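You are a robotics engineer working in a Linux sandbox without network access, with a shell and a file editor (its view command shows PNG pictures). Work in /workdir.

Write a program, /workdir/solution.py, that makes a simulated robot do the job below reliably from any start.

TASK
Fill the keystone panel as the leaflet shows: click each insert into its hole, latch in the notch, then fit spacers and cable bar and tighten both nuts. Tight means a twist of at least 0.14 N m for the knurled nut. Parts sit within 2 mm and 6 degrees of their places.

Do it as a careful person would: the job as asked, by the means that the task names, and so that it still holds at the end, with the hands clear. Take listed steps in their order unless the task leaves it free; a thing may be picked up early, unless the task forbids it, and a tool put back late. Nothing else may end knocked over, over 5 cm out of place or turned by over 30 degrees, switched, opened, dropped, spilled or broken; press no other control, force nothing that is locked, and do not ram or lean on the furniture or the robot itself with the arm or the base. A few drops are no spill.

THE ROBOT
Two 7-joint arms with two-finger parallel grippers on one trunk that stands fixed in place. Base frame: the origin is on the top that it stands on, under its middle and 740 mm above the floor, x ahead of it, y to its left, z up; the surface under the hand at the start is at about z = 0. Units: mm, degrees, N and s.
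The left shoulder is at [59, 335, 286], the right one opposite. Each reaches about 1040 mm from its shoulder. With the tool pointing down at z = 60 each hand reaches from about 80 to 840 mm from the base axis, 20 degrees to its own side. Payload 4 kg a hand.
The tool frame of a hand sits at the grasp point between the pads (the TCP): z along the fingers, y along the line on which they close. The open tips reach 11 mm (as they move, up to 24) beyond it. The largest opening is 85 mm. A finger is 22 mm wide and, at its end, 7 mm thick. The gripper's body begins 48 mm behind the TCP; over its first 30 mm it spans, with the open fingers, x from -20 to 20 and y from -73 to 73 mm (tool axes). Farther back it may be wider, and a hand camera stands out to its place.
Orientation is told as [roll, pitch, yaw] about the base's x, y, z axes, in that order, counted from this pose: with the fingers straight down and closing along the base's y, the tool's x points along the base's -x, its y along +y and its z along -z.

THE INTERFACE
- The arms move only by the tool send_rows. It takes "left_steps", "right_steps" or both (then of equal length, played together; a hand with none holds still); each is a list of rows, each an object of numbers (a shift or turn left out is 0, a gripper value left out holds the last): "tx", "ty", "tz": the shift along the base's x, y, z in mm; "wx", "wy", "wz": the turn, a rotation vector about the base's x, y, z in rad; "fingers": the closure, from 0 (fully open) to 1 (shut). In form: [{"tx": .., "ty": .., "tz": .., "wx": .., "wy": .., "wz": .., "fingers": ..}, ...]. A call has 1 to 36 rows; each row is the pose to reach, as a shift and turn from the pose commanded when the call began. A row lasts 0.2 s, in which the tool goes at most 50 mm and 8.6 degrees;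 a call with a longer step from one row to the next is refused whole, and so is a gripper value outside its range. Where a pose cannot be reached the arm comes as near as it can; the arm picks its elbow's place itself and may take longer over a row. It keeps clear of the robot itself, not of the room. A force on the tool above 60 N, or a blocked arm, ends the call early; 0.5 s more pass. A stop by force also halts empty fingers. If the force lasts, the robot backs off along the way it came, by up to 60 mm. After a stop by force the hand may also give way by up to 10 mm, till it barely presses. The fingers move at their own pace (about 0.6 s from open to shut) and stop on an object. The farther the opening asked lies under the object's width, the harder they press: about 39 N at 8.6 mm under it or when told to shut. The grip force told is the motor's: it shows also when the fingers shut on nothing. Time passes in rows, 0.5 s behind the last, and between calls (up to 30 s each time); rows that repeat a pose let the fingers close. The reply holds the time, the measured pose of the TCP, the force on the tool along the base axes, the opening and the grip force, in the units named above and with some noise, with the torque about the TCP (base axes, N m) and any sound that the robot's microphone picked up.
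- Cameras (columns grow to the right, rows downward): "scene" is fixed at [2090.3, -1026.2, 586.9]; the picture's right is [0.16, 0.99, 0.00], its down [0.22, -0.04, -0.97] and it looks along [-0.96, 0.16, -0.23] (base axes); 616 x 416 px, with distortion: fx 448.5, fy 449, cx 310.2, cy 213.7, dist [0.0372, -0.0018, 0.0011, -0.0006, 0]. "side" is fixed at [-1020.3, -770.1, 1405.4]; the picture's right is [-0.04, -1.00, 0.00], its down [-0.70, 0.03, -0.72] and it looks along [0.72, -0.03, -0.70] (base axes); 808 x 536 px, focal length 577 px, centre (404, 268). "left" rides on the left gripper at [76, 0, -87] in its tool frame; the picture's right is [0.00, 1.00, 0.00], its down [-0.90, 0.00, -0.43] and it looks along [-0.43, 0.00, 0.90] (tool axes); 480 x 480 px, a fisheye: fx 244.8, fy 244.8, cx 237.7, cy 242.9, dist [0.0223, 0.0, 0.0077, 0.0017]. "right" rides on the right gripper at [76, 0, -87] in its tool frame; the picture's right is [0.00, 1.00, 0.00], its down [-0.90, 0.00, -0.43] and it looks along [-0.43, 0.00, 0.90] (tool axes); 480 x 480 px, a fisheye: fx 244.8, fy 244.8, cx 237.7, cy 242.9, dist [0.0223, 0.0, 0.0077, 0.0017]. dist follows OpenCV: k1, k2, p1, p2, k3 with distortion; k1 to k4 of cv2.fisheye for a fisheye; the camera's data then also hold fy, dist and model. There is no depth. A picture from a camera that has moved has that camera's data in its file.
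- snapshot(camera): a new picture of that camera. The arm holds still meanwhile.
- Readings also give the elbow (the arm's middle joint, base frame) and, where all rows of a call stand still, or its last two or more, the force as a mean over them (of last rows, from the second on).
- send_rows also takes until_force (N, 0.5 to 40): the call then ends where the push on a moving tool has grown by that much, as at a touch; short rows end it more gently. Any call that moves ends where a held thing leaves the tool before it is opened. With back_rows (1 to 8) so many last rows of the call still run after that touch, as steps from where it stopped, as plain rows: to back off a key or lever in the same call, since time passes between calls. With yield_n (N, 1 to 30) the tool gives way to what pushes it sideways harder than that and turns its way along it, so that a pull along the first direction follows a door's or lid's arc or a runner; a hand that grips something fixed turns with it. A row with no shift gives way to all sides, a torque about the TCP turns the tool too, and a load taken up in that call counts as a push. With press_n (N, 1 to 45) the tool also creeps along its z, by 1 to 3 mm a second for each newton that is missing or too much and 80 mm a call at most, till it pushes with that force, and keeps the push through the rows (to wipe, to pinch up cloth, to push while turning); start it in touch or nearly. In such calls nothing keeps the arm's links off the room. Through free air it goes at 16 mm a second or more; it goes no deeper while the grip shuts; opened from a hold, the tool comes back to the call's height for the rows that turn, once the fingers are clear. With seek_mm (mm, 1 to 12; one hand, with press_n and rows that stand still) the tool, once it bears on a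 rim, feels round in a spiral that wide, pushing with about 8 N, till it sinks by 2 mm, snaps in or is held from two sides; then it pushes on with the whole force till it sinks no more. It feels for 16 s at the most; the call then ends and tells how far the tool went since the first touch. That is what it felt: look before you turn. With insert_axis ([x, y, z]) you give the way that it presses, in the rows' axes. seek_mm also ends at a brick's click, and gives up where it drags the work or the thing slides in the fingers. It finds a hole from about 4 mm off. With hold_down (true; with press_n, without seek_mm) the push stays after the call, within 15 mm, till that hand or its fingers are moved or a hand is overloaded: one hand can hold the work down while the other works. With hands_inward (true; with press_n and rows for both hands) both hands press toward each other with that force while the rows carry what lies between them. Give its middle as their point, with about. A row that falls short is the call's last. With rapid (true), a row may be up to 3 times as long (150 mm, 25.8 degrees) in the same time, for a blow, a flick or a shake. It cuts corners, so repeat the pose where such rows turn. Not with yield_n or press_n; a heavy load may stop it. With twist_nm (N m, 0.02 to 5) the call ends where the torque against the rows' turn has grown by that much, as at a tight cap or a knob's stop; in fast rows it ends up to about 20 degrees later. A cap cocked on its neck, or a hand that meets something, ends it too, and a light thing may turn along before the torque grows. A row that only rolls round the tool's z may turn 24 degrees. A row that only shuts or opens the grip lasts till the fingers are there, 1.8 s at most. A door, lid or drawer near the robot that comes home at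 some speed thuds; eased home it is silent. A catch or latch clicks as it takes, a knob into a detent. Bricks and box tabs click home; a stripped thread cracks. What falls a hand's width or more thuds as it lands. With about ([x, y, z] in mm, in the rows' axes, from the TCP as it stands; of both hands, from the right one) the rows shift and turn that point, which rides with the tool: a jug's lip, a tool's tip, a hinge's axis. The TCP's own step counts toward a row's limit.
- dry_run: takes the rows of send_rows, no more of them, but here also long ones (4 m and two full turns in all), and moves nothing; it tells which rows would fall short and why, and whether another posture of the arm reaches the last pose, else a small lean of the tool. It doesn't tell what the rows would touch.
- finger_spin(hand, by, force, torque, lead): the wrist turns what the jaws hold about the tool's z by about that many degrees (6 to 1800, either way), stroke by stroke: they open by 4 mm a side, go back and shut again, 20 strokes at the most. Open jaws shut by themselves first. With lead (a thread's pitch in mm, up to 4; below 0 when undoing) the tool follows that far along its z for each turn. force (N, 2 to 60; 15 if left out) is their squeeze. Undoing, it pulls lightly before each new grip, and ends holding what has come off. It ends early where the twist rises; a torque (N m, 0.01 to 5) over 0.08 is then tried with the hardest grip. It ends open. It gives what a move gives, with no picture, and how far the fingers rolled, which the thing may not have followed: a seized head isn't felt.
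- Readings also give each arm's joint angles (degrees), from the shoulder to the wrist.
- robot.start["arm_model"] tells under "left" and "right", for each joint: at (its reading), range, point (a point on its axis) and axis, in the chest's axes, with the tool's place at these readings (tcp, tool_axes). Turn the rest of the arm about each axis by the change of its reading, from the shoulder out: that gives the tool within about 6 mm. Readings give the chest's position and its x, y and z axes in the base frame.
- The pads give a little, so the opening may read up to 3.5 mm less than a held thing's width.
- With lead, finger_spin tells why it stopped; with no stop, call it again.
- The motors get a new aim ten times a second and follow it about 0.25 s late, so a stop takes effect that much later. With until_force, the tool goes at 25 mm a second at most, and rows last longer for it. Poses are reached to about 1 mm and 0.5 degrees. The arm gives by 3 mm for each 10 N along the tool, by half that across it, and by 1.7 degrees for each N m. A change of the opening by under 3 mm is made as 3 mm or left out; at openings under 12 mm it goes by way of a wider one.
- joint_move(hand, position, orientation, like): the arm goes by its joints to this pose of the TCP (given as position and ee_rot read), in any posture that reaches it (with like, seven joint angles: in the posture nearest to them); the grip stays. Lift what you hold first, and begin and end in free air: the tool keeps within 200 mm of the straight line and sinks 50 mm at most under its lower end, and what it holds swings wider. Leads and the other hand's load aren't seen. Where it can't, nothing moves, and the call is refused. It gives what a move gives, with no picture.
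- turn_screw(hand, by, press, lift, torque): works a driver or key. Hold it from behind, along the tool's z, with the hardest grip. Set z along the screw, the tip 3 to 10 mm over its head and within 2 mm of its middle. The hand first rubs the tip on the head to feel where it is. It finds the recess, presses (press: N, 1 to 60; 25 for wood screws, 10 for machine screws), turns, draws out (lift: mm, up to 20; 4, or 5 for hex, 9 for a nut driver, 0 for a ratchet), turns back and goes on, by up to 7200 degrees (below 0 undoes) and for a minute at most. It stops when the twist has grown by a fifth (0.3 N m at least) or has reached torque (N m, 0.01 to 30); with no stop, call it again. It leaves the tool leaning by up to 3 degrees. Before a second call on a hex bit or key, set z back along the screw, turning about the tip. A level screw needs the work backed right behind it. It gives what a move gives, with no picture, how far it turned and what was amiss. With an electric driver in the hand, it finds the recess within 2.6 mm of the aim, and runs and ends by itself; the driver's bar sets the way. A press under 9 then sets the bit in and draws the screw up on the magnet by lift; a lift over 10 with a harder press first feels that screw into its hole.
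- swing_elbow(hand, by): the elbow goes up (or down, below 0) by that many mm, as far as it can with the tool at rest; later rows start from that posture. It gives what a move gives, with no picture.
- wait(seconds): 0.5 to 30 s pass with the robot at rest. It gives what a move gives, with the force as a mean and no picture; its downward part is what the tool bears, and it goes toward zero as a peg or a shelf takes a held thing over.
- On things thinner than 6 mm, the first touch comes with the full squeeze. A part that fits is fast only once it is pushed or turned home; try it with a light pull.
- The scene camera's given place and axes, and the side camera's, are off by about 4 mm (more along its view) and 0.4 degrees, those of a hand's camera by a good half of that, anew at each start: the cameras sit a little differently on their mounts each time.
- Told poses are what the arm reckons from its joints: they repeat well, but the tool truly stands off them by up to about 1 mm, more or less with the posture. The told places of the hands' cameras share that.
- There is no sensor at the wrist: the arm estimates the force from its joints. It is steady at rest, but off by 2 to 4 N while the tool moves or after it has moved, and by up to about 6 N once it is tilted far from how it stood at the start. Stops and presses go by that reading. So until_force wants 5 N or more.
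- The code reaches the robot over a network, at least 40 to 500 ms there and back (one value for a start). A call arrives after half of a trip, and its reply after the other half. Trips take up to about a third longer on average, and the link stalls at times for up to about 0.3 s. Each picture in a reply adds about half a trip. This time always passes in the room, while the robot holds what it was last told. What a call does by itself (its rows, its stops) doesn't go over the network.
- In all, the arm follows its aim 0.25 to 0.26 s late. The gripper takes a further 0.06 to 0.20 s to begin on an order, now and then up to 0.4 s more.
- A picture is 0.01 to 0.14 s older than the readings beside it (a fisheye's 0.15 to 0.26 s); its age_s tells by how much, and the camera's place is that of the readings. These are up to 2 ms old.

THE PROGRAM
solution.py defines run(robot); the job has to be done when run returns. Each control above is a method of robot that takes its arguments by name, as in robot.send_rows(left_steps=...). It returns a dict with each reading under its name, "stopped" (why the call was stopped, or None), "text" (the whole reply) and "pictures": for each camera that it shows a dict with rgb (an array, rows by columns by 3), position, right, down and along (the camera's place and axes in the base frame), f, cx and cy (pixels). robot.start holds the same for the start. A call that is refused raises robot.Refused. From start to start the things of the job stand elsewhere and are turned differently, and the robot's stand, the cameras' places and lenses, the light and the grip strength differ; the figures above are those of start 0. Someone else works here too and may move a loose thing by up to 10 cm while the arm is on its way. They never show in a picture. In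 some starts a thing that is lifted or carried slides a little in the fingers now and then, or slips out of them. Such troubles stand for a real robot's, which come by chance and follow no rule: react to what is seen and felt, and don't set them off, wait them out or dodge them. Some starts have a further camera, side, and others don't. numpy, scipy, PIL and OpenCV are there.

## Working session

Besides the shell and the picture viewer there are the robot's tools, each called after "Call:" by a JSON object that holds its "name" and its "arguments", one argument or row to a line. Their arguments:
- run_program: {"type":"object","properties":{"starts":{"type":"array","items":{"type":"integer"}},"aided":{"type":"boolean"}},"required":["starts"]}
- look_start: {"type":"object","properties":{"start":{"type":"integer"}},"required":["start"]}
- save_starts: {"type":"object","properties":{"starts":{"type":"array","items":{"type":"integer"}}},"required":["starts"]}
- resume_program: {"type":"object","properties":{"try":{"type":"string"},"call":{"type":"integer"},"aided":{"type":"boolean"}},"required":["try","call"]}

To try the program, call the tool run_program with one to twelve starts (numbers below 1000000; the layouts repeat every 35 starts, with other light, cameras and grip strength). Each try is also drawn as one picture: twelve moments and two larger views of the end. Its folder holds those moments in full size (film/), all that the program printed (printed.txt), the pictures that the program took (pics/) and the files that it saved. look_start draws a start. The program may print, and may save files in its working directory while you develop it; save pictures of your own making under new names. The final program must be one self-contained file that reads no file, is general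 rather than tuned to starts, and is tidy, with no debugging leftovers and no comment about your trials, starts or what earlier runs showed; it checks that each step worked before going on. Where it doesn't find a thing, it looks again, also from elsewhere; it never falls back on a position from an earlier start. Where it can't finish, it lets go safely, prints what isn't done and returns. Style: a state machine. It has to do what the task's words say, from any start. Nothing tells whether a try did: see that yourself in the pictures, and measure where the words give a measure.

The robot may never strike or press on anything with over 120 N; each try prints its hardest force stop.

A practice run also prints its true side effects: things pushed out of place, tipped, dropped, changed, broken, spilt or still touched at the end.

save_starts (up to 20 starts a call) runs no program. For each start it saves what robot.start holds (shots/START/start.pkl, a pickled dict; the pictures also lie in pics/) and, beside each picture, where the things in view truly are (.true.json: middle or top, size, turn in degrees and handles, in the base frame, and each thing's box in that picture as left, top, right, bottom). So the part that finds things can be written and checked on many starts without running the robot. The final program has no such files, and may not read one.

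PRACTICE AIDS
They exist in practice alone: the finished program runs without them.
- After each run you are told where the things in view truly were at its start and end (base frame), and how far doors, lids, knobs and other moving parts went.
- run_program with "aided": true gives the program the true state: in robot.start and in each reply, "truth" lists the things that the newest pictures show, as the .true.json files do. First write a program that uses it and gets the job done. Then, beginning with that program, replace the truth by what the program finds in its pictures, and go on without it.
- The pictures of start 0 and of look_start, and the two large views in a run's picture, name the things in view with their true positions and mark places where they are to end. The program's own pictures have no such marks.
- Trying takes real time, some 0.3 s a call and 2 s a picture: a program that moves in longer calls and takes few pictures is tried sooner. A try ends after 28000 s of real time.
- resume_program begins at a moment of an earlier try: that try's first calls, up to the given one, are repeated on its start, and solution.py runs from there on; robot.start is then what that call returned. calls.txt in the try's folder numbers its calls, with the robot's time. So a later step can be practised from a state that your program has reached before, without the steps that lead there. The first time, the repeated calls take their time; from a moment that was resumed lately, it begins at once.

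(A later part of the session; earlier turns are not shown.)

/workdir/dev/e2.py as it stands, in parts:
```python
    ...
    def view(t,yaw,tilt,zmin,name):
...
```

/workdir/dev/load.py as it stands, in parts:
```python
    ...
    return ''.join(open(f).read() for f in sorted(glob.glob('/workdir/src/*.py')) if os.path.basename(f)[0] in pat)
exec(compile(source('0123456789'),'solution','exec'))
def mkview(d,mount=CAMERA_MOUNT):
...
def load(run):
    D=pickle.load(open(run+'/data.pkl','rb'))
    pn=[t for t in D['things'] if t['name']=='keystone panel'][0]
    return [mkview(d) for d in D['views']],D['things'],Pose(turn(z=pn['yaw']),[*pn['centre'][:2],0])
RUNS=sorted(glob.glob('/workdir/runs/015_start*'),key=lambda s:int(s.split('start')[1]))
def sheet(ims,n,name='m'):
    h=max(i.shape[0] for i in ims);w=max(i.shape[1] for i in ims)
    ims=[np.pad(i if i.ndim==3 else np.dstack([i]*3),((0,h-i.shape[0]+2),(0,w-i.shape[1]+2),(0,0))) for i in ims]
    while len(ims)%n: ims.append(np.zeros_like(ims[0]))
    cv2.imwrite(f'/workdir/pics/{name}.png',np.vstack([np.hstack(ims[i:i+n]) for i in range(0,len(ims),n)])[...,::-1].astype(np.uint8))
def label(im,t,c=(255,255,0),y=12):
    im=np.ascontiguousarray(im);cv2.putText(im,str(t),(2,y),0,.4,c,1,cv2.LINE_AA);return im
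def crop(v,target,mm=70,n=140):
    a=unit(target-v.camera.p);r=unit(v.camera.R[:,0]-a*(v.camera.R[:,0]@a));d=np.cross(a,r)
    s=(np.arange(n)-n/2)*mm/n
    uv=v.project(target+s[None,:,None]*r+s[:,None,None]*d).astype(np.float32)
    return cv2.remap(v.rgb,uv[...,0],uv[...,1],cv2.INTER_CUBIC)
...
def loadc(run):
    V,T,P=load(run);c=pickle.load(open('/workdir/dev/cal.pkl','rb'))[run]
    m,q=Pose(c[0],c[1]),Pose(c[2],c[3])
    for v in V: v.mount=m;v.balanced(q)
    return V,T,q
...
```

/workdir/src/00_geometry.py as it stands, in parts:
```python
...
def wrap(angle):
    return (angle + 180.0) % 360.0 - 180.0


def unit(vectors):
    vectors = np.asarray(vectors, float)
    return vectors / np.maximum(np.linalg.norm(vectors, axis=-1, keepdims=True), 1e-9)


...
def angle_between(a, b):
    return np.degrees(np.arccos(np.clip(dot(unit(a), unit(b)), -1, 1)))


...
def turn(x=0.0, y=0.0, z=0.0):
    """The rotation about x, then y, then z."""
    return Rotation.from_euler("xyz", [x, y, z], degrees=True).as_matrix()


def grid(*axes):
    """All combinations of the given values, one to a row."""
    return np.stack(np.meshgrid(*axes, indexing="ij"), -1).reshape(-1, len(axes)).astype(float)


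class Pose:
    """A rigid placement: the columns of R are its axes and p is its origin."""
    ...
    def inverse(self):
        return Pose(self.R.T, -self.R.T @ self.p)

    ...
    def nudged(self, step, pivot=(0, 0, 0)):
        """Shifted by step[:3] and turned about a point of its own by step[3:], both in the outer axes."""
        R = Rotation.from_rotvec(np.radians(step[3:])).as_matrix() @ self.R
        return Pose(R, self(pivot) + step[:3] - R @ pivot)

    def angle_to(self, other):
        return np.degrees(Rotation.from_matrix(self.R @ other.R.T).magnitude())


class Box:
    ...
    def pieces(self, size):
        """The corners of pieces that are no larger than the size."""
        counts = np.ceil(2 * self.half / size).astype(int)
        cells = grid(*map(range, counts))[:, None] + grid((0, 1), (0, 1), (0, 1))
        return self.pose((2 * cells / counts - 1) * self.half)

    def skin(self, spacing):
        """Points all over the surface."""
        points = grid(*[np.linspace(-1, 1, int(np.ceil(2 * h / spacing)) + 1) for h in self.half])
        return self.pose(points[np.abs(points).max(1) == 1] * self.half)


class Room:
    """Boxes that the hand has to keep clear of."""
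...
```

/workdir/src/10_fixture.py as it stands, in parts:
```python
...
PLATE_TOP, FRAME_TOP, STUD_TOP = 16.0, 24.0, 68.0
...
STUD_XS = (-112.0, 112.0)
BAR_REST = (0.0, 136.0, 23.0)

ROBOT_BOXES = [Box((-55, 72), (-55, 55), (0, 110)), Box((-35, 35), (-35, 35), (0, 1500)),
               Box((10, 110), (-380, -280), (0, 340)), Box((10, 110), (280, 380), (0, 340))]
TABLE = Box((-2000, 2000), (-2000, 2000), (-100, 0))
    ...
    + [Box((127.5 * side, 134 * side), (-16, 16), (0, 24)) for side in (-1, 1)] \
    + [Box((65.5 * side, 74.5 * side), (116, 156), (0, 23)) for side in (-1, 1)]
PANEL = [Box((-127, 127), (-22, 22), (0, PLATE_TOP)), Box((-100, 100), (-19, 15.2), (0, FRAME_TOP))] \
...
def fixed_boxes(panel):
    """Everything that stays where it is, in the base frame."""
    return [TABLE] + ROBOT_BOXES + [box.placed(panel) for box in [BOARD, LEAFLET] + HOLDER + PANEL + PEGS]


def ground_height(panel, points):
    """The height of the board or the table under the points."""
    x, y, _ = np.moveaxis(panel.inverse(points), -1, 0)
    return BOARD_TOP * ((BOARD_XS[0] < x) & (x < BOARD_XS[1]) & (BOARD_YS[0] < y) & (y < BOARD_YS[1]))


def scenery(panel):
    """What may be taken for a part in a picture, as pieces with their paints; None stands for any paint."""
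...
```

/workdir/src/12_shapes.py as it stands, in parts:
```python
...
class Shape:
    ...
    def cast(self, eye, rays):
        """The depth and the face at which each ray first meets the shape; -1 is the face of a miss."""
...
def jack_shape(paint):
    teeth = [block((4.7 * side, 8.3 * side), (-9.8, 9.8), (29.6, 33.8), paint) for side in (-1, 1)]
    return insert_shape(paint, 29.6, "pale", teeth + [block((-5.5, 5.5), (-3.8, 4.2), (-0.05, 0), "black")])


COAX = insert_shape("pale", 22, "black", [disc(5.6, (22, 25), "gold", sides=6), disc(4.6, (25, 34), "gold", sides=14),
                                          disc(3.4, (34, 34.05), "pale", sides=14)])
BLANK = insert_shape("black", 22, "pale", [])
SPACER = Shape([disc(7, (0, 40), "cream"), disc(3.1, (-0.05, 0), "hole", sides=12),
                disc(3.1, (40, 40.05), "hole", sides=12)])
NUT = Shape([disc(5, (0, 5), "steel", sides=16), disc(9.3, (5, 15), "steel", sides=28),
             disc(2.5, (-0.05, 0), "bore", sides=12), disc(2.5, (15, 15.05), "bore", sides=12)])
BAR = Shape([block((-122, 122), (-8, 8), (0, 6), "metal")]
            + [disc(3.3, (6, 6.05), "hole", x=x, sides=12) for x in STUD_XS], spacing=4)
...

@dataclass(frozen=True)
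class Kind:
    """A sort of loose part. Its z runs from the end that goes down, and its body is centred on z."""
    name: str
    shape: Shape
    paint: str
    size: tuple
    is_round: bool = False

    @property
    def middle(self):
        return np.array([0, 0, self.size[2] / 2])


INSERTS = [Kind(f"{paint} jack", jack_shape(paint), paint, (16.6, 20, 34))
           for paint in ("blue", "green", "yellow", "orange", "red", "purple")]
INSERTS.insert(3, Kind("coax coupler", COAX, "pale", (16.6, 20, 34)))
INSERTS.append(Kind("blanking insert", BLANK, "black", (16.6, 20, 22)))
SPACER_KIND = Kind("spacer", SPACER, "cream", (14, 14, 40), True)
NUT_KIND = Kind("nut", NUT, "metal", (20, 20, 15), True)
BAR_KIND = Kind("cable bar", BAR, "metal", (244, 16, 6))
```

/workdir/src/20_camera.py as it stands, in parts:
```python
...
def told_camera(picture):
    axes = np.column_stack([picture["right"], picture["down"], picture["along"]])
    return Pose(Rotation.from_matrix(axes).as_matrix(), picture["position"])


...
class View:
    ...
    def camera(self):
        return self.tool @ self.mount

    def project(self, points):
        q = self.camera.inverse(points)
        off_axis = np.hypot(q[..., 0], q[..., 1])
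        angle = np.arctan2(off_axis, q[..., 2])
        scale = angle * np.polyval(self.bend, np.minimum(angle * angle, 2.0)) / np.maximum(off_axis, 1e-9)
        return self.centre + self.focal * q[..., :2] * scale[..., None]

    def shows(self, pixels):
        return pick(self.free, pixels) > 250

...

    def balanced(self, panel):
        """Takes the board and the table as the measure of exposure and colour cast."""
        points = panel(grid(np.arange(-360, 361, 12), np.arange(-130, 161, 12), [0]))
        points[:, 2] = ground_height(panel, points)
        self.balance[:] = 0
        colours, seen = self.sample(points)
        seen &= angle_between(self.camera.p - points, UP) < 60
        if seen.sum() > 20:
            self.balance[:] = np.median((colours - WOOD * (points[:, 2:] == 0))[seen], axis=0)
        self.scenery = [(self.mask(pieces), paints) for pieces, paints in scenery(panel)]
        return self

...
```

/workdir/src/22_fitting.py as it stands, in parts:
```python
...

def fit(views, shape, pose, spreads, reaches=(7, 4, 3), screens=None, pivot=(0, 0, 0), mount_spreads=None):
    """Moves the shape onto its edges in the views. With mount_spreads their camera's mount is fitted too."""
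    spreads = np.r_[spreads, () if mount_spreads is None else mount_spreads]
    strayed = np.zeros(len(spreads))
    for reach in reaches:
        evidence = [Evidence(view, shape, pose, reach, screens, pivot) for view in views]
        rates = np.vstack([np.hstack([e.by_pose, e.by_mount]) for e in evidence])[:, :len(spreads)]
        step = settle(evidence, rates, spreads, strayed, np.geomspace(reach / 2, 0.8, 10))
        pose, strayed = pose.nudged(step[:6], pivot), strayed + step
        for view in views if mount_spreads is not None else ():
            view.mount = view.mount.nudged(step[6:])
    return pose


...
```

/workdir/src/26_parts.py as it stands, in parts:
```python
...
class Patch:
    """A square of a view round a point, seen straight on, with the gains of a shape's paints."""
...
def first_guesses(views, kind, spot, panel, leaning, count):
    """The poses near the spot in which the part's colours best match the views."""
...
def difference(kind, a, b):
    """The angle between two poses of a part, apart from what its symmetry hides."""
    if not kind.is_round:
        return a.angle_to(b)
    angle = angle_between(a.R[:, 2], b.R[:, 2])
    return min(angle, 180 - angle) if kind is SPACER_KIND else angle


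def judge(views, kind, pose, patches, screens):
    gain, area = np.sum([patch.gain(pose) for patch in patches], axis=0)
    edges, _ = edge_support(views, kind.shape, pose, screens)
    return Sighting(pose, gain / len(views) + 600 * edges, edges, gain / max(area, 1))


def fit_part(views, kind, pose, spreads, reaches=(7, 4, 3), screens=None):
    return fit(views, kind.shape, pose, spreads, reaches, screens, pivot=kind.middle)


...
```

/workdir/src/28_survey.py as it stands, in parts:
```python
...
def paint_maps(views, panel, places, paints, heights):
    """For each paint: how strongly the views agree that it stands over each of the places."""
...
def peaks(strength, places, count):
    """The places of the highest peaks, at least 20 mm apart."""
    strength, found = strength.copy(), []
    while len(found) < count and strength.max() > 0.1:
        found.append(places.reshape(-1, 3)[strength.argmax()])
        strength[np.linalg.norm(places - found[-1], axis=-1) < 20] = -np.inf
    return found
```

```bash
cd /workdir; grep -A20 "== 14 " summ.txt | head -22; sed -i "s/T=list(th.values());pn=.*/T=list(th.values());pn=([t for t in T if t['name']=='keystone panel'] or [None])[0]\n    if pn is None: print(s,'no panel');continue/" dev/odd.py; python dev/odd.py | tail -23
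```

```text
== 14 ['scene', 'right', 'left', 'side'] [542.8, -34.9, 284.6] [396.0, -610.2, 298.2] [0.0, 0.0, 0.1] [0.0, 0.0, 0.0] [-0.0, -0.0, 285.7]
    bar spacer [261, -466, 20] [14, 14, 40] 107 0 
    bar spacer [395, -517, 34] [14, 14, 40] 134 0 
    blanking insert [216, -89, 23] [17, 21, 22] -142 90 
    cable bar [322, -201, 26] [244, 16, 6] -45 0 
    coax coupler [298, -265, 31] [17, 21, 34] -50 0 
    keystone panel leaflet [412, -79, 133] [420, 193, 265] -44 0 
    knurled nut [333, -299, 22] [20, 20, 15] 160 0 
    knurled nut [495, -457, 8] [20, 20, 15] -52 0 
    panel jack [-16, -145, 9] [17, 21, 34] 65 90 
    panel jack [124, -279, 9] [17, 21, 34] 120 90 
    panel jack [179, -146, 31] [17, 21, 34] -33 0 
    panel jack [179, -45, 23] [17, 21, 34] -104 90 
    panel jack [348, -510, 9] [17, 21, 34] 165 90 
    panel jack [375, -550, 9] [17, 21, 34] -25 90 
    panel work board [270, -253, 14] [580, 200, 28] -45 0 
== 15 ['scene', 'right', 'left', 'side'] [447.4, 105.0, 276.1] [409.9, -207.9, 346.6] [0.0, 0.0, 0.0] [0.0, 0.0, 0.0] [0.2, 0.1, 285.7]
    bar spacer [650, -120, 34] [14, 14, 40] -43 0 
    bar spacer [745, -195, 20] [14, 14, 40] 143 0 
    blanking insert [259, -165, 9] [17, 21, 22] -133 90 
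    cable bar [470, 36, 26] [244, 16, 6] 0 0 
13 12 [470.0, -100.0] 0.0 spacer(78,91,34)y67:fix28 spacer(326,12,20)y126:far insert(-73,48,23)y145:fix19
14 no panel
15 12 [470.0, -100.0] 0.0 spacer(180,-20,34)y-43:fix11
16 12 [470.0, -100.0] 0.0 spacer(-74,94,34)y-133:fix25 jack(-56,50,23)y150:fix21 insert(-47,-60,9)y-5:fix31 nut(182,-53,10)y-20:tilt90,edge15 nut(317,69,8)y-18:far
17 12 [470.0, -100.0] 0.0 spacer(-141,-52,20)y15:edge14 jack(-325,54,9)y-95:mast nut(337,88,8)y175:far
18 12 [470.0, -100.0] 0.0 spacer(169,-61,20)y159:nn30 spacer(199,-58,6)y-2:tilt90,nn30 jack(314,50,9)y-16:far jack(-320,36,9)y-2:nn40,mast jack(-60,-60,9)y3:fix31 insert(-309,-2,9)y0:nn40,edge19 nut(175,-101,8)y83:nn40
19 12 [470.0, -100.0] 0.0 spacer(-8,104,34)y-69:fix25 spacer(311,137,6)y90:tilt90,far jack(-176,-56,17)y-161:tilt61,edge18 nut(269,4,22)y101:fix24
20 12 [470.0, -100.0] 0.0 jack(-316,72,9)y-130:mast jack(-341,2,9)y141:mast jack(-155,8,23)y-57:fix21 nut(345,19,8)y-108:far nut(208,-50,8)y142:edge12
21 12 [470.0, -100.0] 0.0 jack(49,-53,9)y6:fix24,edge15 nut(343,-11,8)y117:far nut(220,-30,22)y-126:fix28
22 12 [470.0, -100.0] 0.0 jack(192,-55,15)y-100:tilt115,edge17 jack(-333,5,9)y24:mast jack(246,-27,23)y-47:fix14 insert(-266,-52,9)y63:edge14 nut(301,124,9)y93:tilt46,edge11
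23 12 [470.0, -100.0] 0.0 spacer(337,30,20)y-143:far spacer(342,83,20)y-72:far jack(-300,23,16)y180:tilt48,edge10 nut(-10,-57,8)y154:fix28,edge19 nut(176,-52,8)y104:edge14
24 11 [297.0, -368.0] -45.0 
25 12 [297.0, -368.0] -45.0 jack(-151,-57,17)y-86:edge19 jack(-331,-13,9)y224:mast insert(-44,58,23)y-16:fix29
26 12 [470.0, -100.0] 0.0 jack(-88,98,23)y61:fix22 jack(-210,-53,15)y-91:tilt117,edge15 nut(187,4,22)y135:fix11 nut(331,58,8)y-122:far
27 12 [470.0, -100.0] 0.0 jack(-7,-53,9)y0:fix24,edge15 jack(51,-59,9)y109:fix30 insert(-152,-31,23)y4:fix23 nut(276,-4,22)y-77:fix28
28 12 [420.0, -100.0] 0.0 spacer(307,46,20)y-17:edge17 spacer(246,-69,6)y-60:tilt90,nn21 jack(16,-58,9)y-96:fix29 insert(-90,50,23)y-15:fix22 nut(200,147,22)y55:fix29 nut(246,-90,8)y95:nn21
29 12 [470.0, -100.0] 0.0 spacer(-92,-75,6)y159:tilt90 spacer(24,-47,20)y59:fix18,edge9 jack(-188,147,23)y-4:fix29
30 12 [297.0, -297.0] -45.0 spacer(171,-96,20)y-90:nn40 jack(67,-52,9)y-3:fix23,edge14 jack(-290,-71,9)y-67:mast jack(-308,-2,17)y120:tilt60,fix27,edge18,mast nut(197,-26,22)y-96:fix14 nut(132,-104,8)y39:nn40
31 12 [470.0, -100.0] 0.0 spacer(270,-45,20)y121:edge7 jack(235,-19,23)y-63:fix9 insert(-315,64,10)y158:tilt92,mast nut(86,55,22)y-96:fix26
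32 12 [470.0, -100.0] 0.0 jack(-311,78,9)y32:mast jack(336,7,9)y98:far jack(68,-67,10)y-75:tilt92 nut(26,-52,8)y87:fix23,edge14
33 12 [470.0, -100.0] 0.0 spacer(198,-45,20)y104:edge7 spacer(314,41,6)y-91:tilt90,nn41,far jack(-36,-51,9)y-11:fix22,edge13 insert(-309,-8,9)y63:edge19 nut(317,0,8)y-131:nn41,far nut(260,11,22)y-81:fix22
34 12 [470.0, -100.0] 0.0 jack(-333,5,9)y62:mast insert(-315,45,9)y-105:mast nut(304,71,8)y139:edge14 nut(172,-47,9)y149:tilt51,edge9
[(('bar spacer', 0, 40), 60), (('bar spacer', 90, 19), 8), (('blanking insert', 90, 17), 32), (('blanking insert', 92, 22), 1), (('blanking insert', 180, 22), 1), (('coax coupler', 0, 34), 34), (('knurled nut', 0, 15), 63), (('knurled nut', 46, 28), 2), (('knurled nut', 51, 31), 1), (('knurled nut', 90, 25), 1), (('knurled nut', 180, 15), 1), (('panel jack', 0, 34), 35), (('panel jack', 48, 36), 1), (('panel jack', 60, 40), 1), (('panel jack', 61, 39), 1), (('panel jack', 74, 33), 1), (('panel jack', 90, 17), 153), (('panel jack', 90, 21), 3), (('panel jack', 92, 22), 2), (('panel jack', 115, 29), 1), (('panel jack', 116, 30), 1), (('panel jack', 117, 30), 1), (('panel jack', 118, 39), 1), (('panel jack', 121, 36), 1), (('panel jack', 125, 34), 1)]
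```

```bash
cd /workdir; ls runs/015_start94 runs/015_start94/film | head -40; head -5 runs/015_start94/calls.txt; cat dev/t_survey.py; cat dev/t_panel.py; cat dev/e9.py | head -40
```

```text
runs/015_start94:
calls.txt
data.pkl
film
film.png
pics
printed.txt
solution.py

runs/015_start94/film:
00_0s.png
01_7s.png
02_29s.png
03_40s.png
04_63s.png
05_76s.png
06_95s.png
07_107s.png
08_129s.png
09_147s.png
10_179s.png
11_197s.png
1 0.2 s snapshot
2 0.3 s snapshot
3 1.5 s send_rows
4 2.5 s send_rows
5 2.6 s dry_run
exec(open('/workdir/dev/load.py').read())
ims=[]
for r in RUNS:
    V,T,P=loadc(r);S=[v for v in V if v.tag=='survey'];t0=time.time()
    xs,ys=np.arange(-420,421,2.5),np.arange(-190,176,2.5)
    pl=P(grid(xs,ys,[0]).reshape(len(xs),-1,3))
    m=paint_maps(S,P,pl,['blue','green','yellow','orange','red','purple','black'],[12]);m.update(paint_maps(S,P,pl,['pale'],[8,15,28]))
    C=np.array([t['centre'] for t in T]);o=f'{r[-3:]} {time.time()-t0:.1f}'
    for p in m:
        o+=f' | {p}'
        for q in peaks(m[p],pl,9 if p=='pale' else 3):
            d=np.linalg.norm(C[:,:2]-q[:2],axis=1);v=m[p][(pl==q).all(-1)][0]
            o+=f" {v:.2f}{T[d.argmin()]['name'].split()[-1][0] if d.min()<22 else '?'}"+(f"{d.min():.0f}" if d.min()<22 else str(P.inverse(q)[:2].round().astype(int)))
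    print(o)
    ims.append(np.clip(np.dstack([np.max([m[k] for k in list(m)[:6]],0),m['pale'],m['black']])*85+127,0,255).transpose(1,0,2)[::-1])
sheet(ims,4)
exec(open('/workdir/dev/load.py').read())
np.set_printoptions(precision=2,suppress=True,linewidth=200)
M={}
for r in RUNS:
    V,T,P=load(r);t0=time.time()
    hs=[v for v in V if v.tag=='high']
    out=[]
    for v in hs[1:]:
        p=spot_panel(v);v.balanced(p)
        q=fit([v],FRAME,p,[5,5,.1,.1,.1,3],(5,3,3))
        out.append((np.r_[(p.p-P.p)[:2],wrap(p.yaw-P.yaw)],np.r_[(q.p-P.p)[:2],wrap(q.yaw-P.yaw)],round(edge_support([v],FRAME,q)[0],2)))
    t1=time.time()
    cal=[v.balanced(q) for v in V if v.tag in("cal","panel") or (v.tag=="part" and np.abs(P.inverse(v.info["centre_true"])[:2]/[170,100]).max()<1)]
    q=fit(cal,FRAME,q,[5,5,.1,.02,.02,3],(10,7,4,3,3,3),mount_spreads=[3,3,3,.4,.4,.4])
    m=cal[0].mount;M[r]=(m,q)
    print(r[-3:],*out[0],len(cal),q.p-P.p,round(wrap(q.yaw-P.yaw),2),m.p-CAMERA_MOUNT.p,np.degrees(Rotation.from_matrix(m.R@CAMERA_MOUNT.R.T).as_rotvec()),np.array(edge_support(cal,FRAME,q)),round(t1-t0,2),round(time.time()-t1,2))
pickle.dump({r:(m.R,m.p,q.R,q.p) for r,(m,q) in M.items()},open('/workdir/dev/cal.pkl','wb'))
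def run(robot):
    d=Dev2(robot,'right')
    def rows(p,R,n=1):
        dd=np.array(p,float)-d.cp;w=Rot.from_matrix(R@d.cR.T).as_rotvec()
        return [dict(zip(('tx','ty','tz','wx','wy','wz'),map(float,np.r_[dd,w]*i/n))) for i in range(1,n+1)]
    for p,R,n in (([500,-250,200],R0,1),([900,-250,100],R0,3),([150,-250,100],R0,3),([480,-250,280],Rz(90)@R0,2),([480,-250,100],Ry(55)@R0,2),([480,-250,100],Rx(55)@R0,2)):
        try:
            r=robot.dry_run(right_steps=rows(p,R,n));print({k:v for k,v in r.items() if k!='pictures'})
        except robot.Refused as e: print('refused',e)
    seq=[([450,-200,200],-90,0,0),([450,-200,200],-180,0,0),([450,-200,120],-180,-55,0),([450,-200,120],-180,35,0),([450,-200,200],-270,0,0),([450,-200,120],-270,35,0),([450,-200,120],-270,-45,0),([450,-200,200],-270,0,0),([450,-200,200],-180,0,0),([450,-200,200],-90,0,0),([450,-200,120],-90,55,0),([450,-200,120],-90,-45,0),([450,-200,200],-90,0,0),([450,-200,200],-180,0,0),([450,-200,200],-90,0,0),([480,-255,281],0,0,0)]
    for p,y,t,_ in seq:
        d.mv(p,Rz(y)@R0@Ry(t),step=48,ast=8.4);l=d.last
        mp,mR=d.pose('right')
        print(p,y,t,'t',l['clock'],'err',np.round(mp-p,1),round(np.degrees(np.linalg.norm(Rot.from_matrix(mR@d.cR.T).as_rotvec())),1),l['right_joint angles'],l['right_elbow'],l['right_ft_force'],l['stopped'])
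```

```bash
cd /workdir; cat > dev/mast.py <<'E'
exec(open('dev/load.py').read())
ims=[]
for run in RUNS:
    if not run.endswith(('start77','start84')): continue
    V,T,q=loadc(run)
    V=sorted([v for v in V if v.shows(v.project(np.array([50,0,10.])))],key=lambda v:np.linalg.norm(v.camera.p-[50,0,10]))[:3]
    for v in V:
        im=v.rgb.copy()
        for b in ROBOT_BOXES[:2]:
            for p in v.project(b.skin(12)[b.skin(12)[:,2]<130]): cv2.circle(im,(int(p[0]),int(p[1])),0,(0,255,0),-1)
        ims.append(im)
sheet(ims,3)
E
python dev/mast.py
```

```text
(no output)
```

View /workdir/pics/m.png

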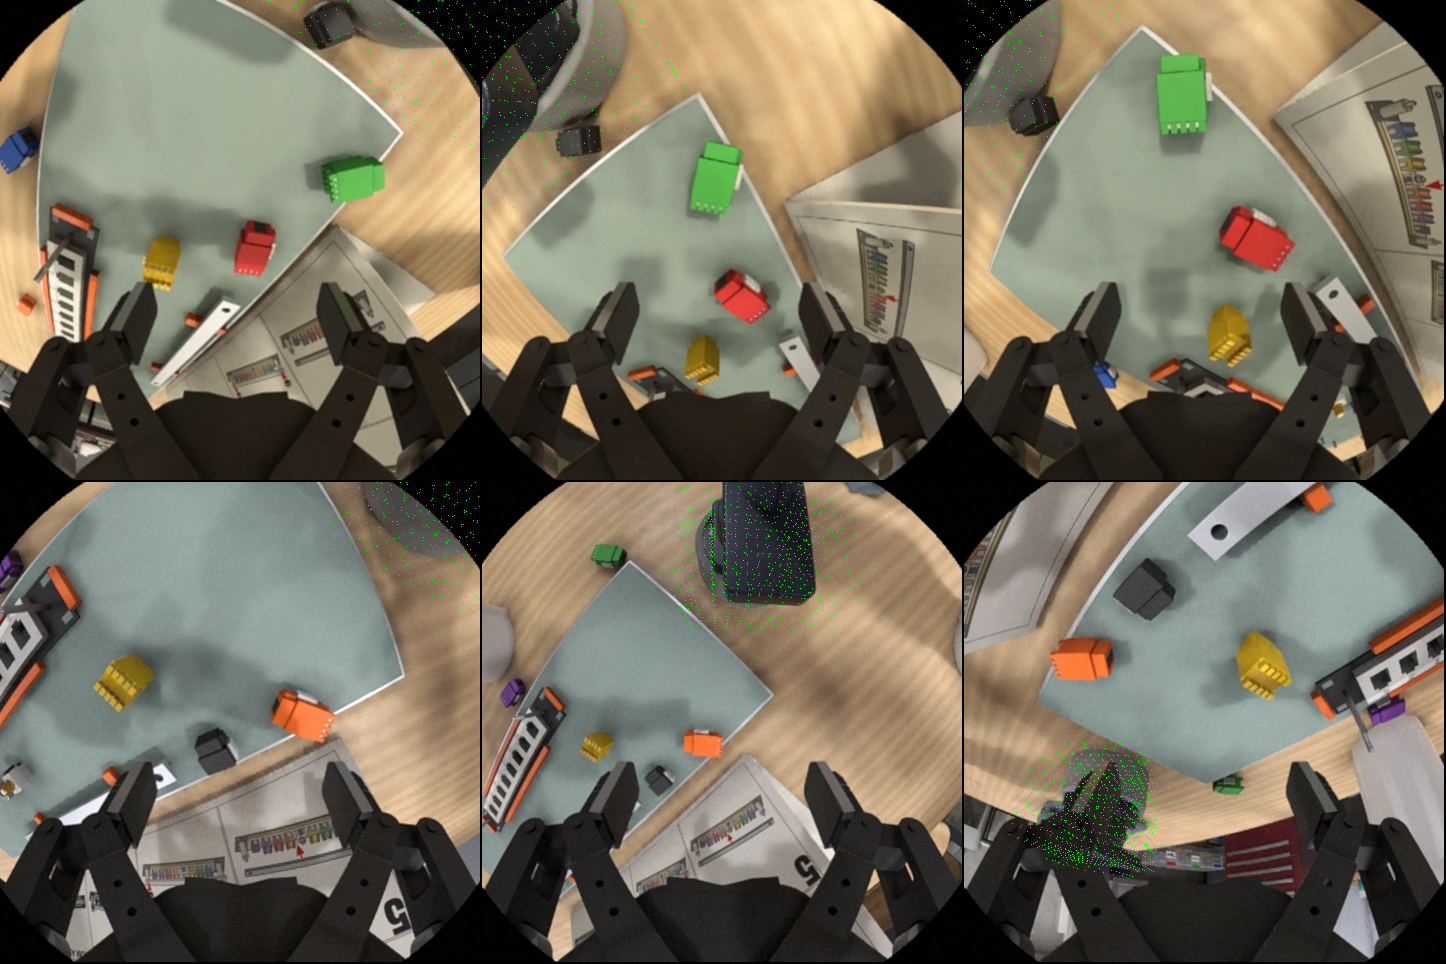

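```bash
cd /workdir; cat > dev/mast.py <<'E'
exec(open('dev/load.py').read())
ims=[]
run=[r for r in RUNS if r.endswith('start77')][0]
V,T,q=loadc(run)
V=sorted([v for v in V if v.shows(v.project(np.array([30,0,30.])))],key=lambda v:np.linalg.norm(v.camera.p-[50,0,10]))
a=np.radians(np.arange(0,360,6))
for v in V[1:9:2]:
    im=crop(v,np.array([10,0,45.]),260,400)
    eye=v.camera.p;t=np.array([10,0,45.]);aa=unit(t-eye);r=unit(v.camera.R[:,0]-aa*(v.camera.R[:,0]@aa));d=np.cross(aa,r);L=np.linalg.norm(t-eye)
    for z,c in ((0,(0,255,0)),(30,(255,0,0)),(60,(0,255,255))):
        qq=np.c_[52*np.cos(a),52*np.sin(a),0*a+z]-eye;qq=qq*(L/(qq@aa))[:,None]
        for x,y in np.c_[qq@r,qq@d]*400/260+200: cv2.circle(im,(int(x),int(y)),1,c,-1)
    ims.append(label(im,eye.round()))
for s in (7,14):
    im=cv2.imread(f'shots/{s}/pics/000_scene.png')[...,::-1]
    ims.append(cv2.resize(im[90:350,200:460],(400,400),interpolation=cv2.INTER_CUBIC))
sheet(ims,3)
E
python dev/mast.py
```

```text
(no output)
```

View /workdir/pics/m.png

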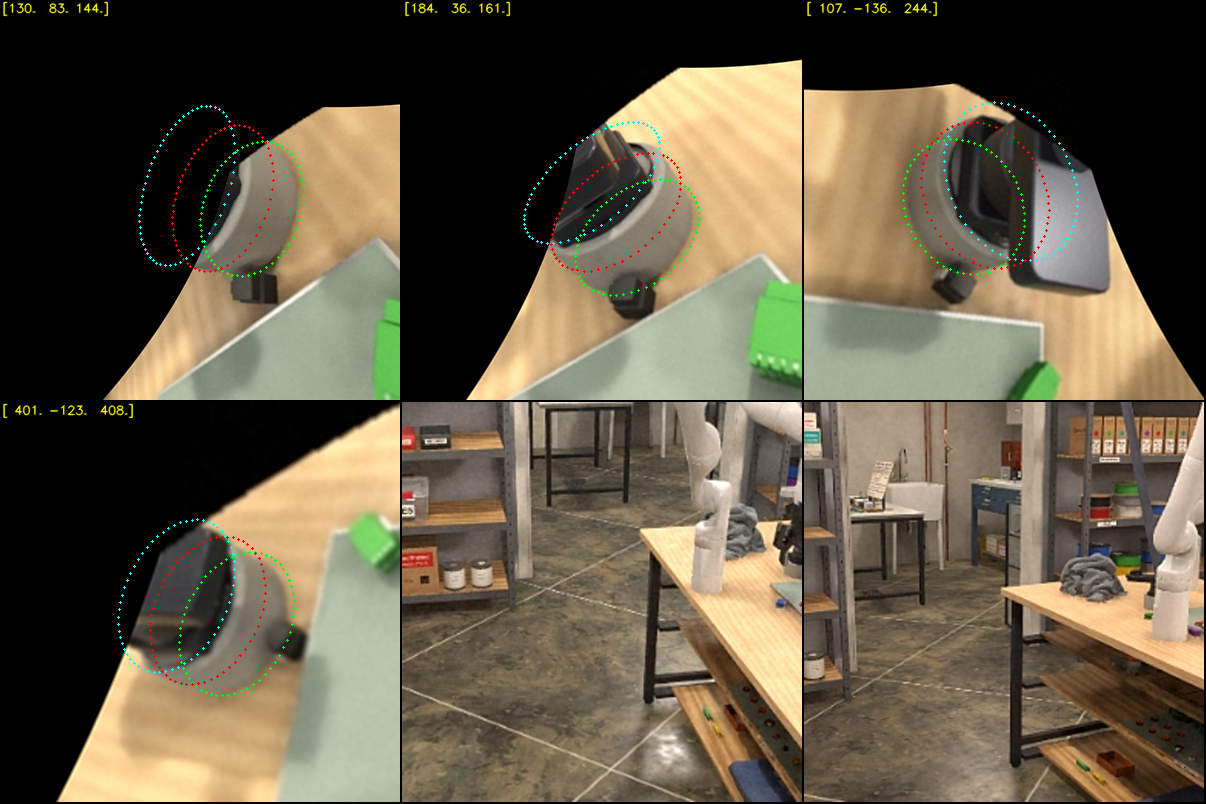

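```bash
cd /workdir; cat > dev/mast.py <<'E'
exec(open('dev/load.py').read())
import json
ims=[]
for s,c in ((7,'scene'),(14,'scene'),(7,'side'),(14,'side'),(3,'scene'),(3,'side')):
    f=f'shots/{s}/pics/000_{c}'
    if not os.path.exists(f+'.png'): continue
    im=cv2.imread(f+'.png')[...,::-1];d=pickle.load(open(f'shots/{s}/start.pkl','rb'))['pictures'][c]
    cam=told_camera(d)
    def pr(p):
        q=cam.inverse(p);return q[...,:2]/q[...,2:]*d['f']+[d['cx'],d['cy']]
    u=pr(np.array([0,0,120.]));k=5
    M=np.array([[k,0,220-k*u[0]],[0,k,220-k*u[1]]]);im=cv2.warpAffine(im,M,(440,440),flags=cv2.INTER_CUBIC)
    for z in range(0,301,50):
        for p in pr(np.array([[0,0,z],[50,0,z]],float))@M[:,:2].T+M[:,2]: cv2.circle(im,(int(p[0]),int(p[1])),2,(0,255,0),-1)
    ims.append(label(im,(s,c)))
sheet(ims,3)
E
python dev/mast.py
```

```text
(no output)
```

View /workdir/pics/m.png

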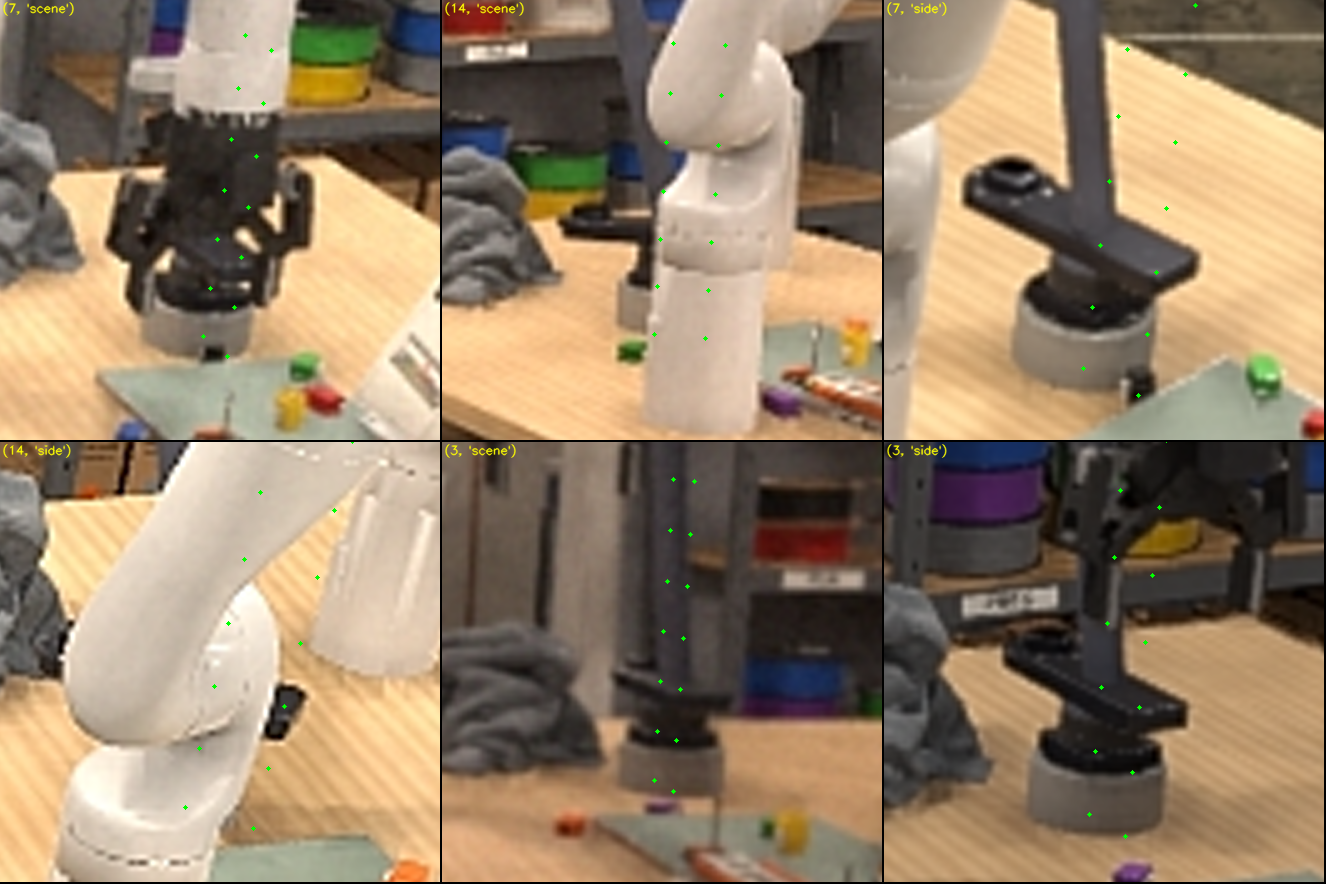

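```bash
cd /workdir; python - <<'E'
import re
def sub(f,a,b):
    s=open(f).read();assert a in s,(f,a);open(f,'w').write(s.replace(a,b))
sub('src/10_fixture.py','''ROBOT_BOXES = [Box((-55, 72), (-55, 55), (0, 110)), Box((-35, 35), (-35, 35), (0, 1500)),
               Box((10, 110), (-380, -280), (0, 340)), Box((10, 110), (280, 380), (0, 340))]''',
'''MAST = [Box((-51, 51), (-14, 14), (0, 50), Pose(turn(z=yaw))) for yaw in range(0, 180, 30)] \\
    + [Box((-25, 25), (-25, 25), (50, 92)), Box((-105, 74), (-24, 24), (92, 115)), Box((-150, 22), (-20, 20), (115, 900))]
ROBOT_BOXES = MAST + [Box((10, 110), (280 * side, 380 * side), (0, 340)) for side in (-1, 1)]''')
sub('src/20_camera.py','''    def balanced(self, panel):
        """Takes the board and the table as the measure of exposure and colour cast."""''','''    def balanced(self, panel, others=()):
        """Takes the board and the table as the measure of exposure and colour cast, and marks known things."""''')
sub('src/20_camera.py','''for pieces, paints in scenery(panel)]''','''for pieces, paints in [*scenery(panel), *others]]''')
sub('src/12_shapes.py',open('src/12_shapes.py').read().split('@dataclass(frozen=True)')[1],'''
class Kind:
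    """A sort of loose part. Its z runs from the end that goes down, and its body is centred on z."""
    name: str
    shape: Shape
    paint: str
    size: tuple
    body: tuple         # the stretch of z that fingers can hold
    tips: float         # the z of the fingertips while it is fitted
    mouth: float        # the height at which it meets its hole or stud
    is_round: bool = False

    @property
    def middle(self):
        return np.array([0, 0, self.size[2] / 2])

    def box(self, pose, margin=0.0):
        points = self.shape.points
        return Box(*zip(points.min(0) - margin, points.max(0) + margin), pose)

    def core(self):
        """Points that the pads ought to cover."""
        half = (2.5, 2.5) if self.is_round else np.array(self.size[:2]) / 2 - 1
        return grid(np.linspace(-half[0], half[0], 5), np.linspace(-half[1], half[1], 5), np.linspace(*self.body, 9))


INSERT_KINDS = [Kind(f"{paint} jack", jack_shape(paint), paint, (16.6, 20, 34), (9, 31), 22, FRAME_TOP)
                for paint in ("blue", "green", "yellow", "orange", "red", "purple")]
INSERT_KINDS.insert(3, Kind("coax coupler", COAX, "pale", (16.6, 20, 34), (9, 22), 12, FRAME_TOP))
INSERT_KINDS.append(Kind("blanking insert", BLANK, "black", (16.6, 20, 22), (9, 22), 12, FRAME_TOP))
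SPACER_KIND = Kind("spacer", SPACER, "pale", (14, 14, 40), (4, 36), 22, STUD_TOP, True)
BAR_KIND = Kind("cable bar", BAR, "pale", (244, 16, 6), (0, 6), -1.5, STUD_TOP)
NUT_KIND = Kind("nut", NUT, "pale", (20, 20, 15), (5, 15), 4.5, STUD_TOP, True)
''')
sub('src/22_fitting.py','''def fit(views, shape, pose, spreads, reaches=(7, 4, 3), screens=None, pivot=(0, 0, 0), mount_spreads=None):
    """Moves the shape onto its edges in the views. With mount_spreads their camera's mount is fitted too."""
    spreads = np.r_[spreads, () if mount_spreads is None else mount_spreads]
    strayed = np.zeros(len(spreads))''','''def fit(views, shape, pose, spreads, reaches=(7, 4, 3), screens=None, pivot=(0, 0, 0), axes=np.eye(3),
        mount_spreads=None):
    """Moves the shape onto its edges in the views; spreads tell how far it may be off along and about the axes.

    With mount_spreads their camera's mount is fitted too.
    """
    spreads = np.r_[spreads, () if mount_spreads is None else mount_spreads]
    strayed, axes = np.zeros(len(spreads)), np.kron(np.eye(2), axes)''')
sub('src/22_fitting.py','np.hstack([e.by_pose, e.by_mount])','np.hstack([e.by_pose @ axes, e.by_mount])')
sub('src/22_fitting.py','pose.nudged(step[:6], pivot)','pose.nudged(axes @ step[:6], pivot)')
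s=open('src/26_parts.py').read()
s=s[:s.index('def fit_part(')]+'''def fit_part(views, kind, pose, spreads, reaches=(7, 4, 3), screens=None, axes=np.eye(3)):
    return fit(views, kind.shape, pose, spreads, reaches, screens, kind.middle, axes)


RESTING, FREE = (4, 4, 0.6, 1.5, 1.5, 15), (4, 4, 4, 15, 15, 15)


def identify(views, kind, spot, panel, screens=None, roughly=False):
    """How a part near the spot lies, and by what score that leads the next best reading of the views."""
    sightings = []
    for leaning in (False, True):
        poses = first_guesses(views, kind, spot, panel, leaning, 2 if roughly else 6)
        if not leaning:
            patches = patches_of(views, kind, poses[0])
        for pose in poses:
            pose = fit_part(views, kind, pose, FREE if leaning else RESTING, (4, 3) if roughly else (7, 4, 3), screens)
            sightings.append(judge(views, kind, pose, patches, screens))
            sightings[-1].score += 0 if leaning else 25
        if roughly:
            break
        best = max(sightings, key=lambda sighting: sighting.score)
        freed = fit_part(views, kind, best.pose, FREE, screens=screens)
        sightings.append(judge(views, kind, freed, patches, screens))
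        if freed.angle_to(best.pose) < 7 and best.edges > 0.33 and best.fill > 0.3:
            break
    best = max(sightings, key=lambda sighting: sighting.score)
    rivals = [other.score for other in sightings if difference(kind, best.pose, other.pose) > 25]
    return replace(best, lead=best.score - max(rivals, default=0))
'''
s=s.replace('''def judge(''','''def patches_of(views, kind, pose):
    size = np.linalg.norm(kind.size) + 12
    return [Patch(view, kind.shape, pose(kind.middle), size, max(0.8, size / 120)) for view in views]


def judge(''')
open('src/26_parts.py','w').write(s)
s=open('src/28_survey.py').read()
s+='''

SURVEY_STEP = 2.5


def survey_places(panel):
    xs, ys = np.arange(-450, 451, SURVEY_STEP), np.arange(-215, 200, SURVEY_STEP)
    return panel(grid(xs, ys, [0]).reshape(len(xs), -1, 3))


def views_of(views, spot, count):
    """The views that show the spot best."""
    views = [view for view in views if view.shows(view.project(spot + grid((-12, 12), (-12, 12), [0]))).all()]
    return sorted(views, key=lambda view: np.linalg.norm((view.camera.p - spot) * [1.5, 1.5, 1]))[:count]


def find_bar(views, panel, screens):
    """The cable bar's pose, or None."""
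    places = survey_places(panel)
    strength = np.maximum(paint_maps(views, panel, places, ["pale"], (6, 15))["pale"], -0.3).astype(np.float32)
    steps = np.arange(-50, 51) * SURVEY_STEP
    offsets, matches = grid(steps, steps, [0]).reshape(len(steps), -1, 3), {}
    for yaw in range(-90, 90, 2):
        along, across, _ = np.abs(np.moveaxis(offsets @ turn(z=yaw), -1, 0))
        strip = np.float32((along < 122) & (across < 7))
        match = cv2.filter2D(strength, -1, strip / strip.sum())
        matches[match.max()] = yaw, places.reshape(-1, 3)[match.argmax()]
    yaw, place = matches[max(matches)]
    sightings = []
    for height in (BAR_REST_TOP, ground_height(panel, place)):
        pose = Pose(panel.R @ turn(z=yaw), place + UP * height)
        near = views_of(views, pose.p, 5)
        if near:
            pose = fit_part(near, BAR_KIND, pose, (8, 8, 1, 0.5, 0.5, 3), (9, 6, 4, 3), screens)
            sightings.append(judge(near, BAR_KIND, pose, patches_of(near, BAR_KIND, pose), screens))
    best = max(sightings, key=lambda sighting: sighting.score, default=None)
    return best.pose if best and best.edges > 0.25 else None


def find_small_parts(views, panel, kinds, screens):
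    """A pose or None for each of the kinds."""
    places = survey_places(panel)
    paints = {kind.paint for kind in kinds}
    maps = paint_maps(views, panel, places, paints - {"pale"}, [12]) \\
        | paint_maps(views, panel, places, paints & {"pale"}, (8, 15, 28))
    claims = []
    for kind in set(kinds):
        count = sum(other.paint == kind.paint for other in kinds) + {"pale": 3, "black": 2}.get(kind.paint, 0)
        for place in peaks(maps[kind.paint], places, count):
            spot = place + UP * (ground_height(panel, place) + 10)
            near = views_of(views, spot, 4)
            if near:
                claims.append((kind, identify(near, kind, spot, panel, screens, roughly=True)))
    poses, taken = [None] * len(kinds), []
    for kind, sighting in sorted(claims, key=lambda claim: -claim[1].score):
        middle = sighting.pose(kind.middle)
        vacant = [k for k, other in enumerate(kinds) if other is kind and poses[k] is None]
        log('claim', kind.name, panel.inverse(middle).round(), round(sighting.score), round(sighting.edges, 2), round(sighting.fill, 2), level=2)  # dev
        if vacant and sighting.fill > 0.1 and all(np.linalg.norm((middle - other)[:2]) > 15 for other in taken):
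            poses[vacant[0]] = sighting.pose
            taken.append(middle)
    return poses
'''
open('src/28_survey.py','w').write(s)
sub('src/10_fixture.py','BAR_REST = (0.0, 136.0, 23.0)','BAR_REST_TOP = 23.0')
sub('src/10_fixture.py','(116, 156), (0, 23))','(116, 156), (0, BAR_REST_TOP))')
sub('dev/load.py','exec(compile(source',"LEVEL=1\ndef log(*a,level=1):\n    if level<=LEVEL: print(*a)\nexec(compile(source")
E
cat > dev/t_survey.py <<'E'
exec(open('/workdir/dev/load.py').read())
LEVEL=int(sys.argv[1])
for r in RUNS:
    if len(sys.argv)>2 and not r.endswith('start'+sys.argv[2]): continue
    V,T,P=loadc(r);S=[v for v in V if v.tag=='survey'];t0=time.time();scr=Room(fixed_boxes(P))
    bar=find_bar(S,P,scr);t1=time.time()
    for v in S: v.balanced(P,[(BAR_KIND.box(bar,1).pieces(45),('pale','metal','hole'))])
    kinds=INSERT_KINDS+[SPACER_KIND]*2+[NUT_KIND]*2
    poses=find_small_parts(S,P,kinds,scr)
    o=f'{r[-3:]} {t1-t0:.1f} {time.time()-t1:.1f} bar {P.inverse(bar.p).round(1)} {wrap(bar.yaw-P.yaw):.1f} |'
    for k,p in zip(kinds,poses):
        if p is None: o+=f' {k.name}:NONE';continue
        c=p(k.middle);t=min([t for t in T if k.name.split()[-1] in t['name']],key=lambda t:np.linalg.norm(t['centre']-c))
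        d=np.linalg.norm(t['centre']-c);dt=abs(angle_between(p.R[:,2],UP)-t['tilt'])
        o+=f" {k.name[:3]}:{d:.0f}"+(f'/T{dt:.0f}' if dt>15 and not(k is SPACER_KIND and dt>170) else '')
    print(o)
E
python dev/t_survey.py 1
```

```text
t74 0.5 7.2 bar [ -0.3 136.8  22.6] -0.0 | blu:2 gre:2 yel:1 coa:1 ora:1 red:2 pur:5/T31 bla:3/T89 spa:2 spa:1 nut:2 nut:2
t76 0.5 7.4 bar [  0.3 136.9  21.9] 0.1 | blu:1 gre:1 yel:1 coa:1 ora:4 red:1 pur:1 bla:1 spa:1 spa:1 nut:1 nut:4/T44
t77 0.5 7.3 bar [ -0.1 135.9  24.2] 0.0 | blu:1 gre:2 yel:2 coa:2 ora:1 red:1 pur:1 bla:3/T92 spa:2 spa:1 nut:2 nut:2
t80 0.5 7.9 bar [ -0.2 136.8  21.1] 0.0 | blu:2 gre:2 yel:2 coa:1 ora:2 red:1 pur:1 bla:2 spa:1 spa:1 nut:2 nut:4/T90
t84 0.5 7.0 bar [ -0.1 136.4  23.5] -0.0 | blu:1 gre:1 yel:1 coa:1 ora:1 red:1 pur:1 bla:1 spa:0 spa:1 nut:1 nut:1
t86 0.5 8.4 bar [ -0.2 136.8  22.4] 0.1 | blu:1 gre:2 yel:1 coa:1 ora:1 red:2 pur:1 bla:1/T88 spa:1 spa:1 nut:1 nut:1
t90 0.5 8.6 bar [ -0.1 136.6  22.8] 0.1 | blu:1 gre:0 yel:1 coa:1 ora:0 red:0 pur:1 bla:1 spa:1 spa:1 nut:1 nut:1
t92 0.5 7.8 bar [  0.1 136.6  23.1] 0.0 | blu:2/T25 gre:1 yel:1 coa:0 ora:1 red:1 pur:2 bla:1 spa:1 spa:1 nut:1 nut:1
t94 0.5 8.0 bar [ -0.3 136.1  23. ] -0.0 | blu:1 gre:0 yel:1 coa:1 ora:1 red:1 pur:1 bla:1 spa:0 spa:1 nut:1 nut:2
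t95 0.5 9.3 bar [ -0.2 135.7  24. ] -0.1 | blu:1 gre:1 yel:1 coa:1 ora:1 red:1 pur:1 bla:1 spa:1 spa:1 nut:1 nut:1
100 0.5 7.1 bar [  0.  136.6  22.4] -0.1 | blu:1 gre:1 yel:1 coa:1 ora:1 red:1 pur:5/T30 bla:1 spa:1 spa:2 nut:1 nut:1
104 0.5 7.9 bar [  0.5 136.9  23.3] -0.0 | blu:1 gre:0 yel:1 coa:2 ora:1 red:1 pur:1 bla:3/T89 spa:1 spa:2 nut:2 nut:4/T39
```

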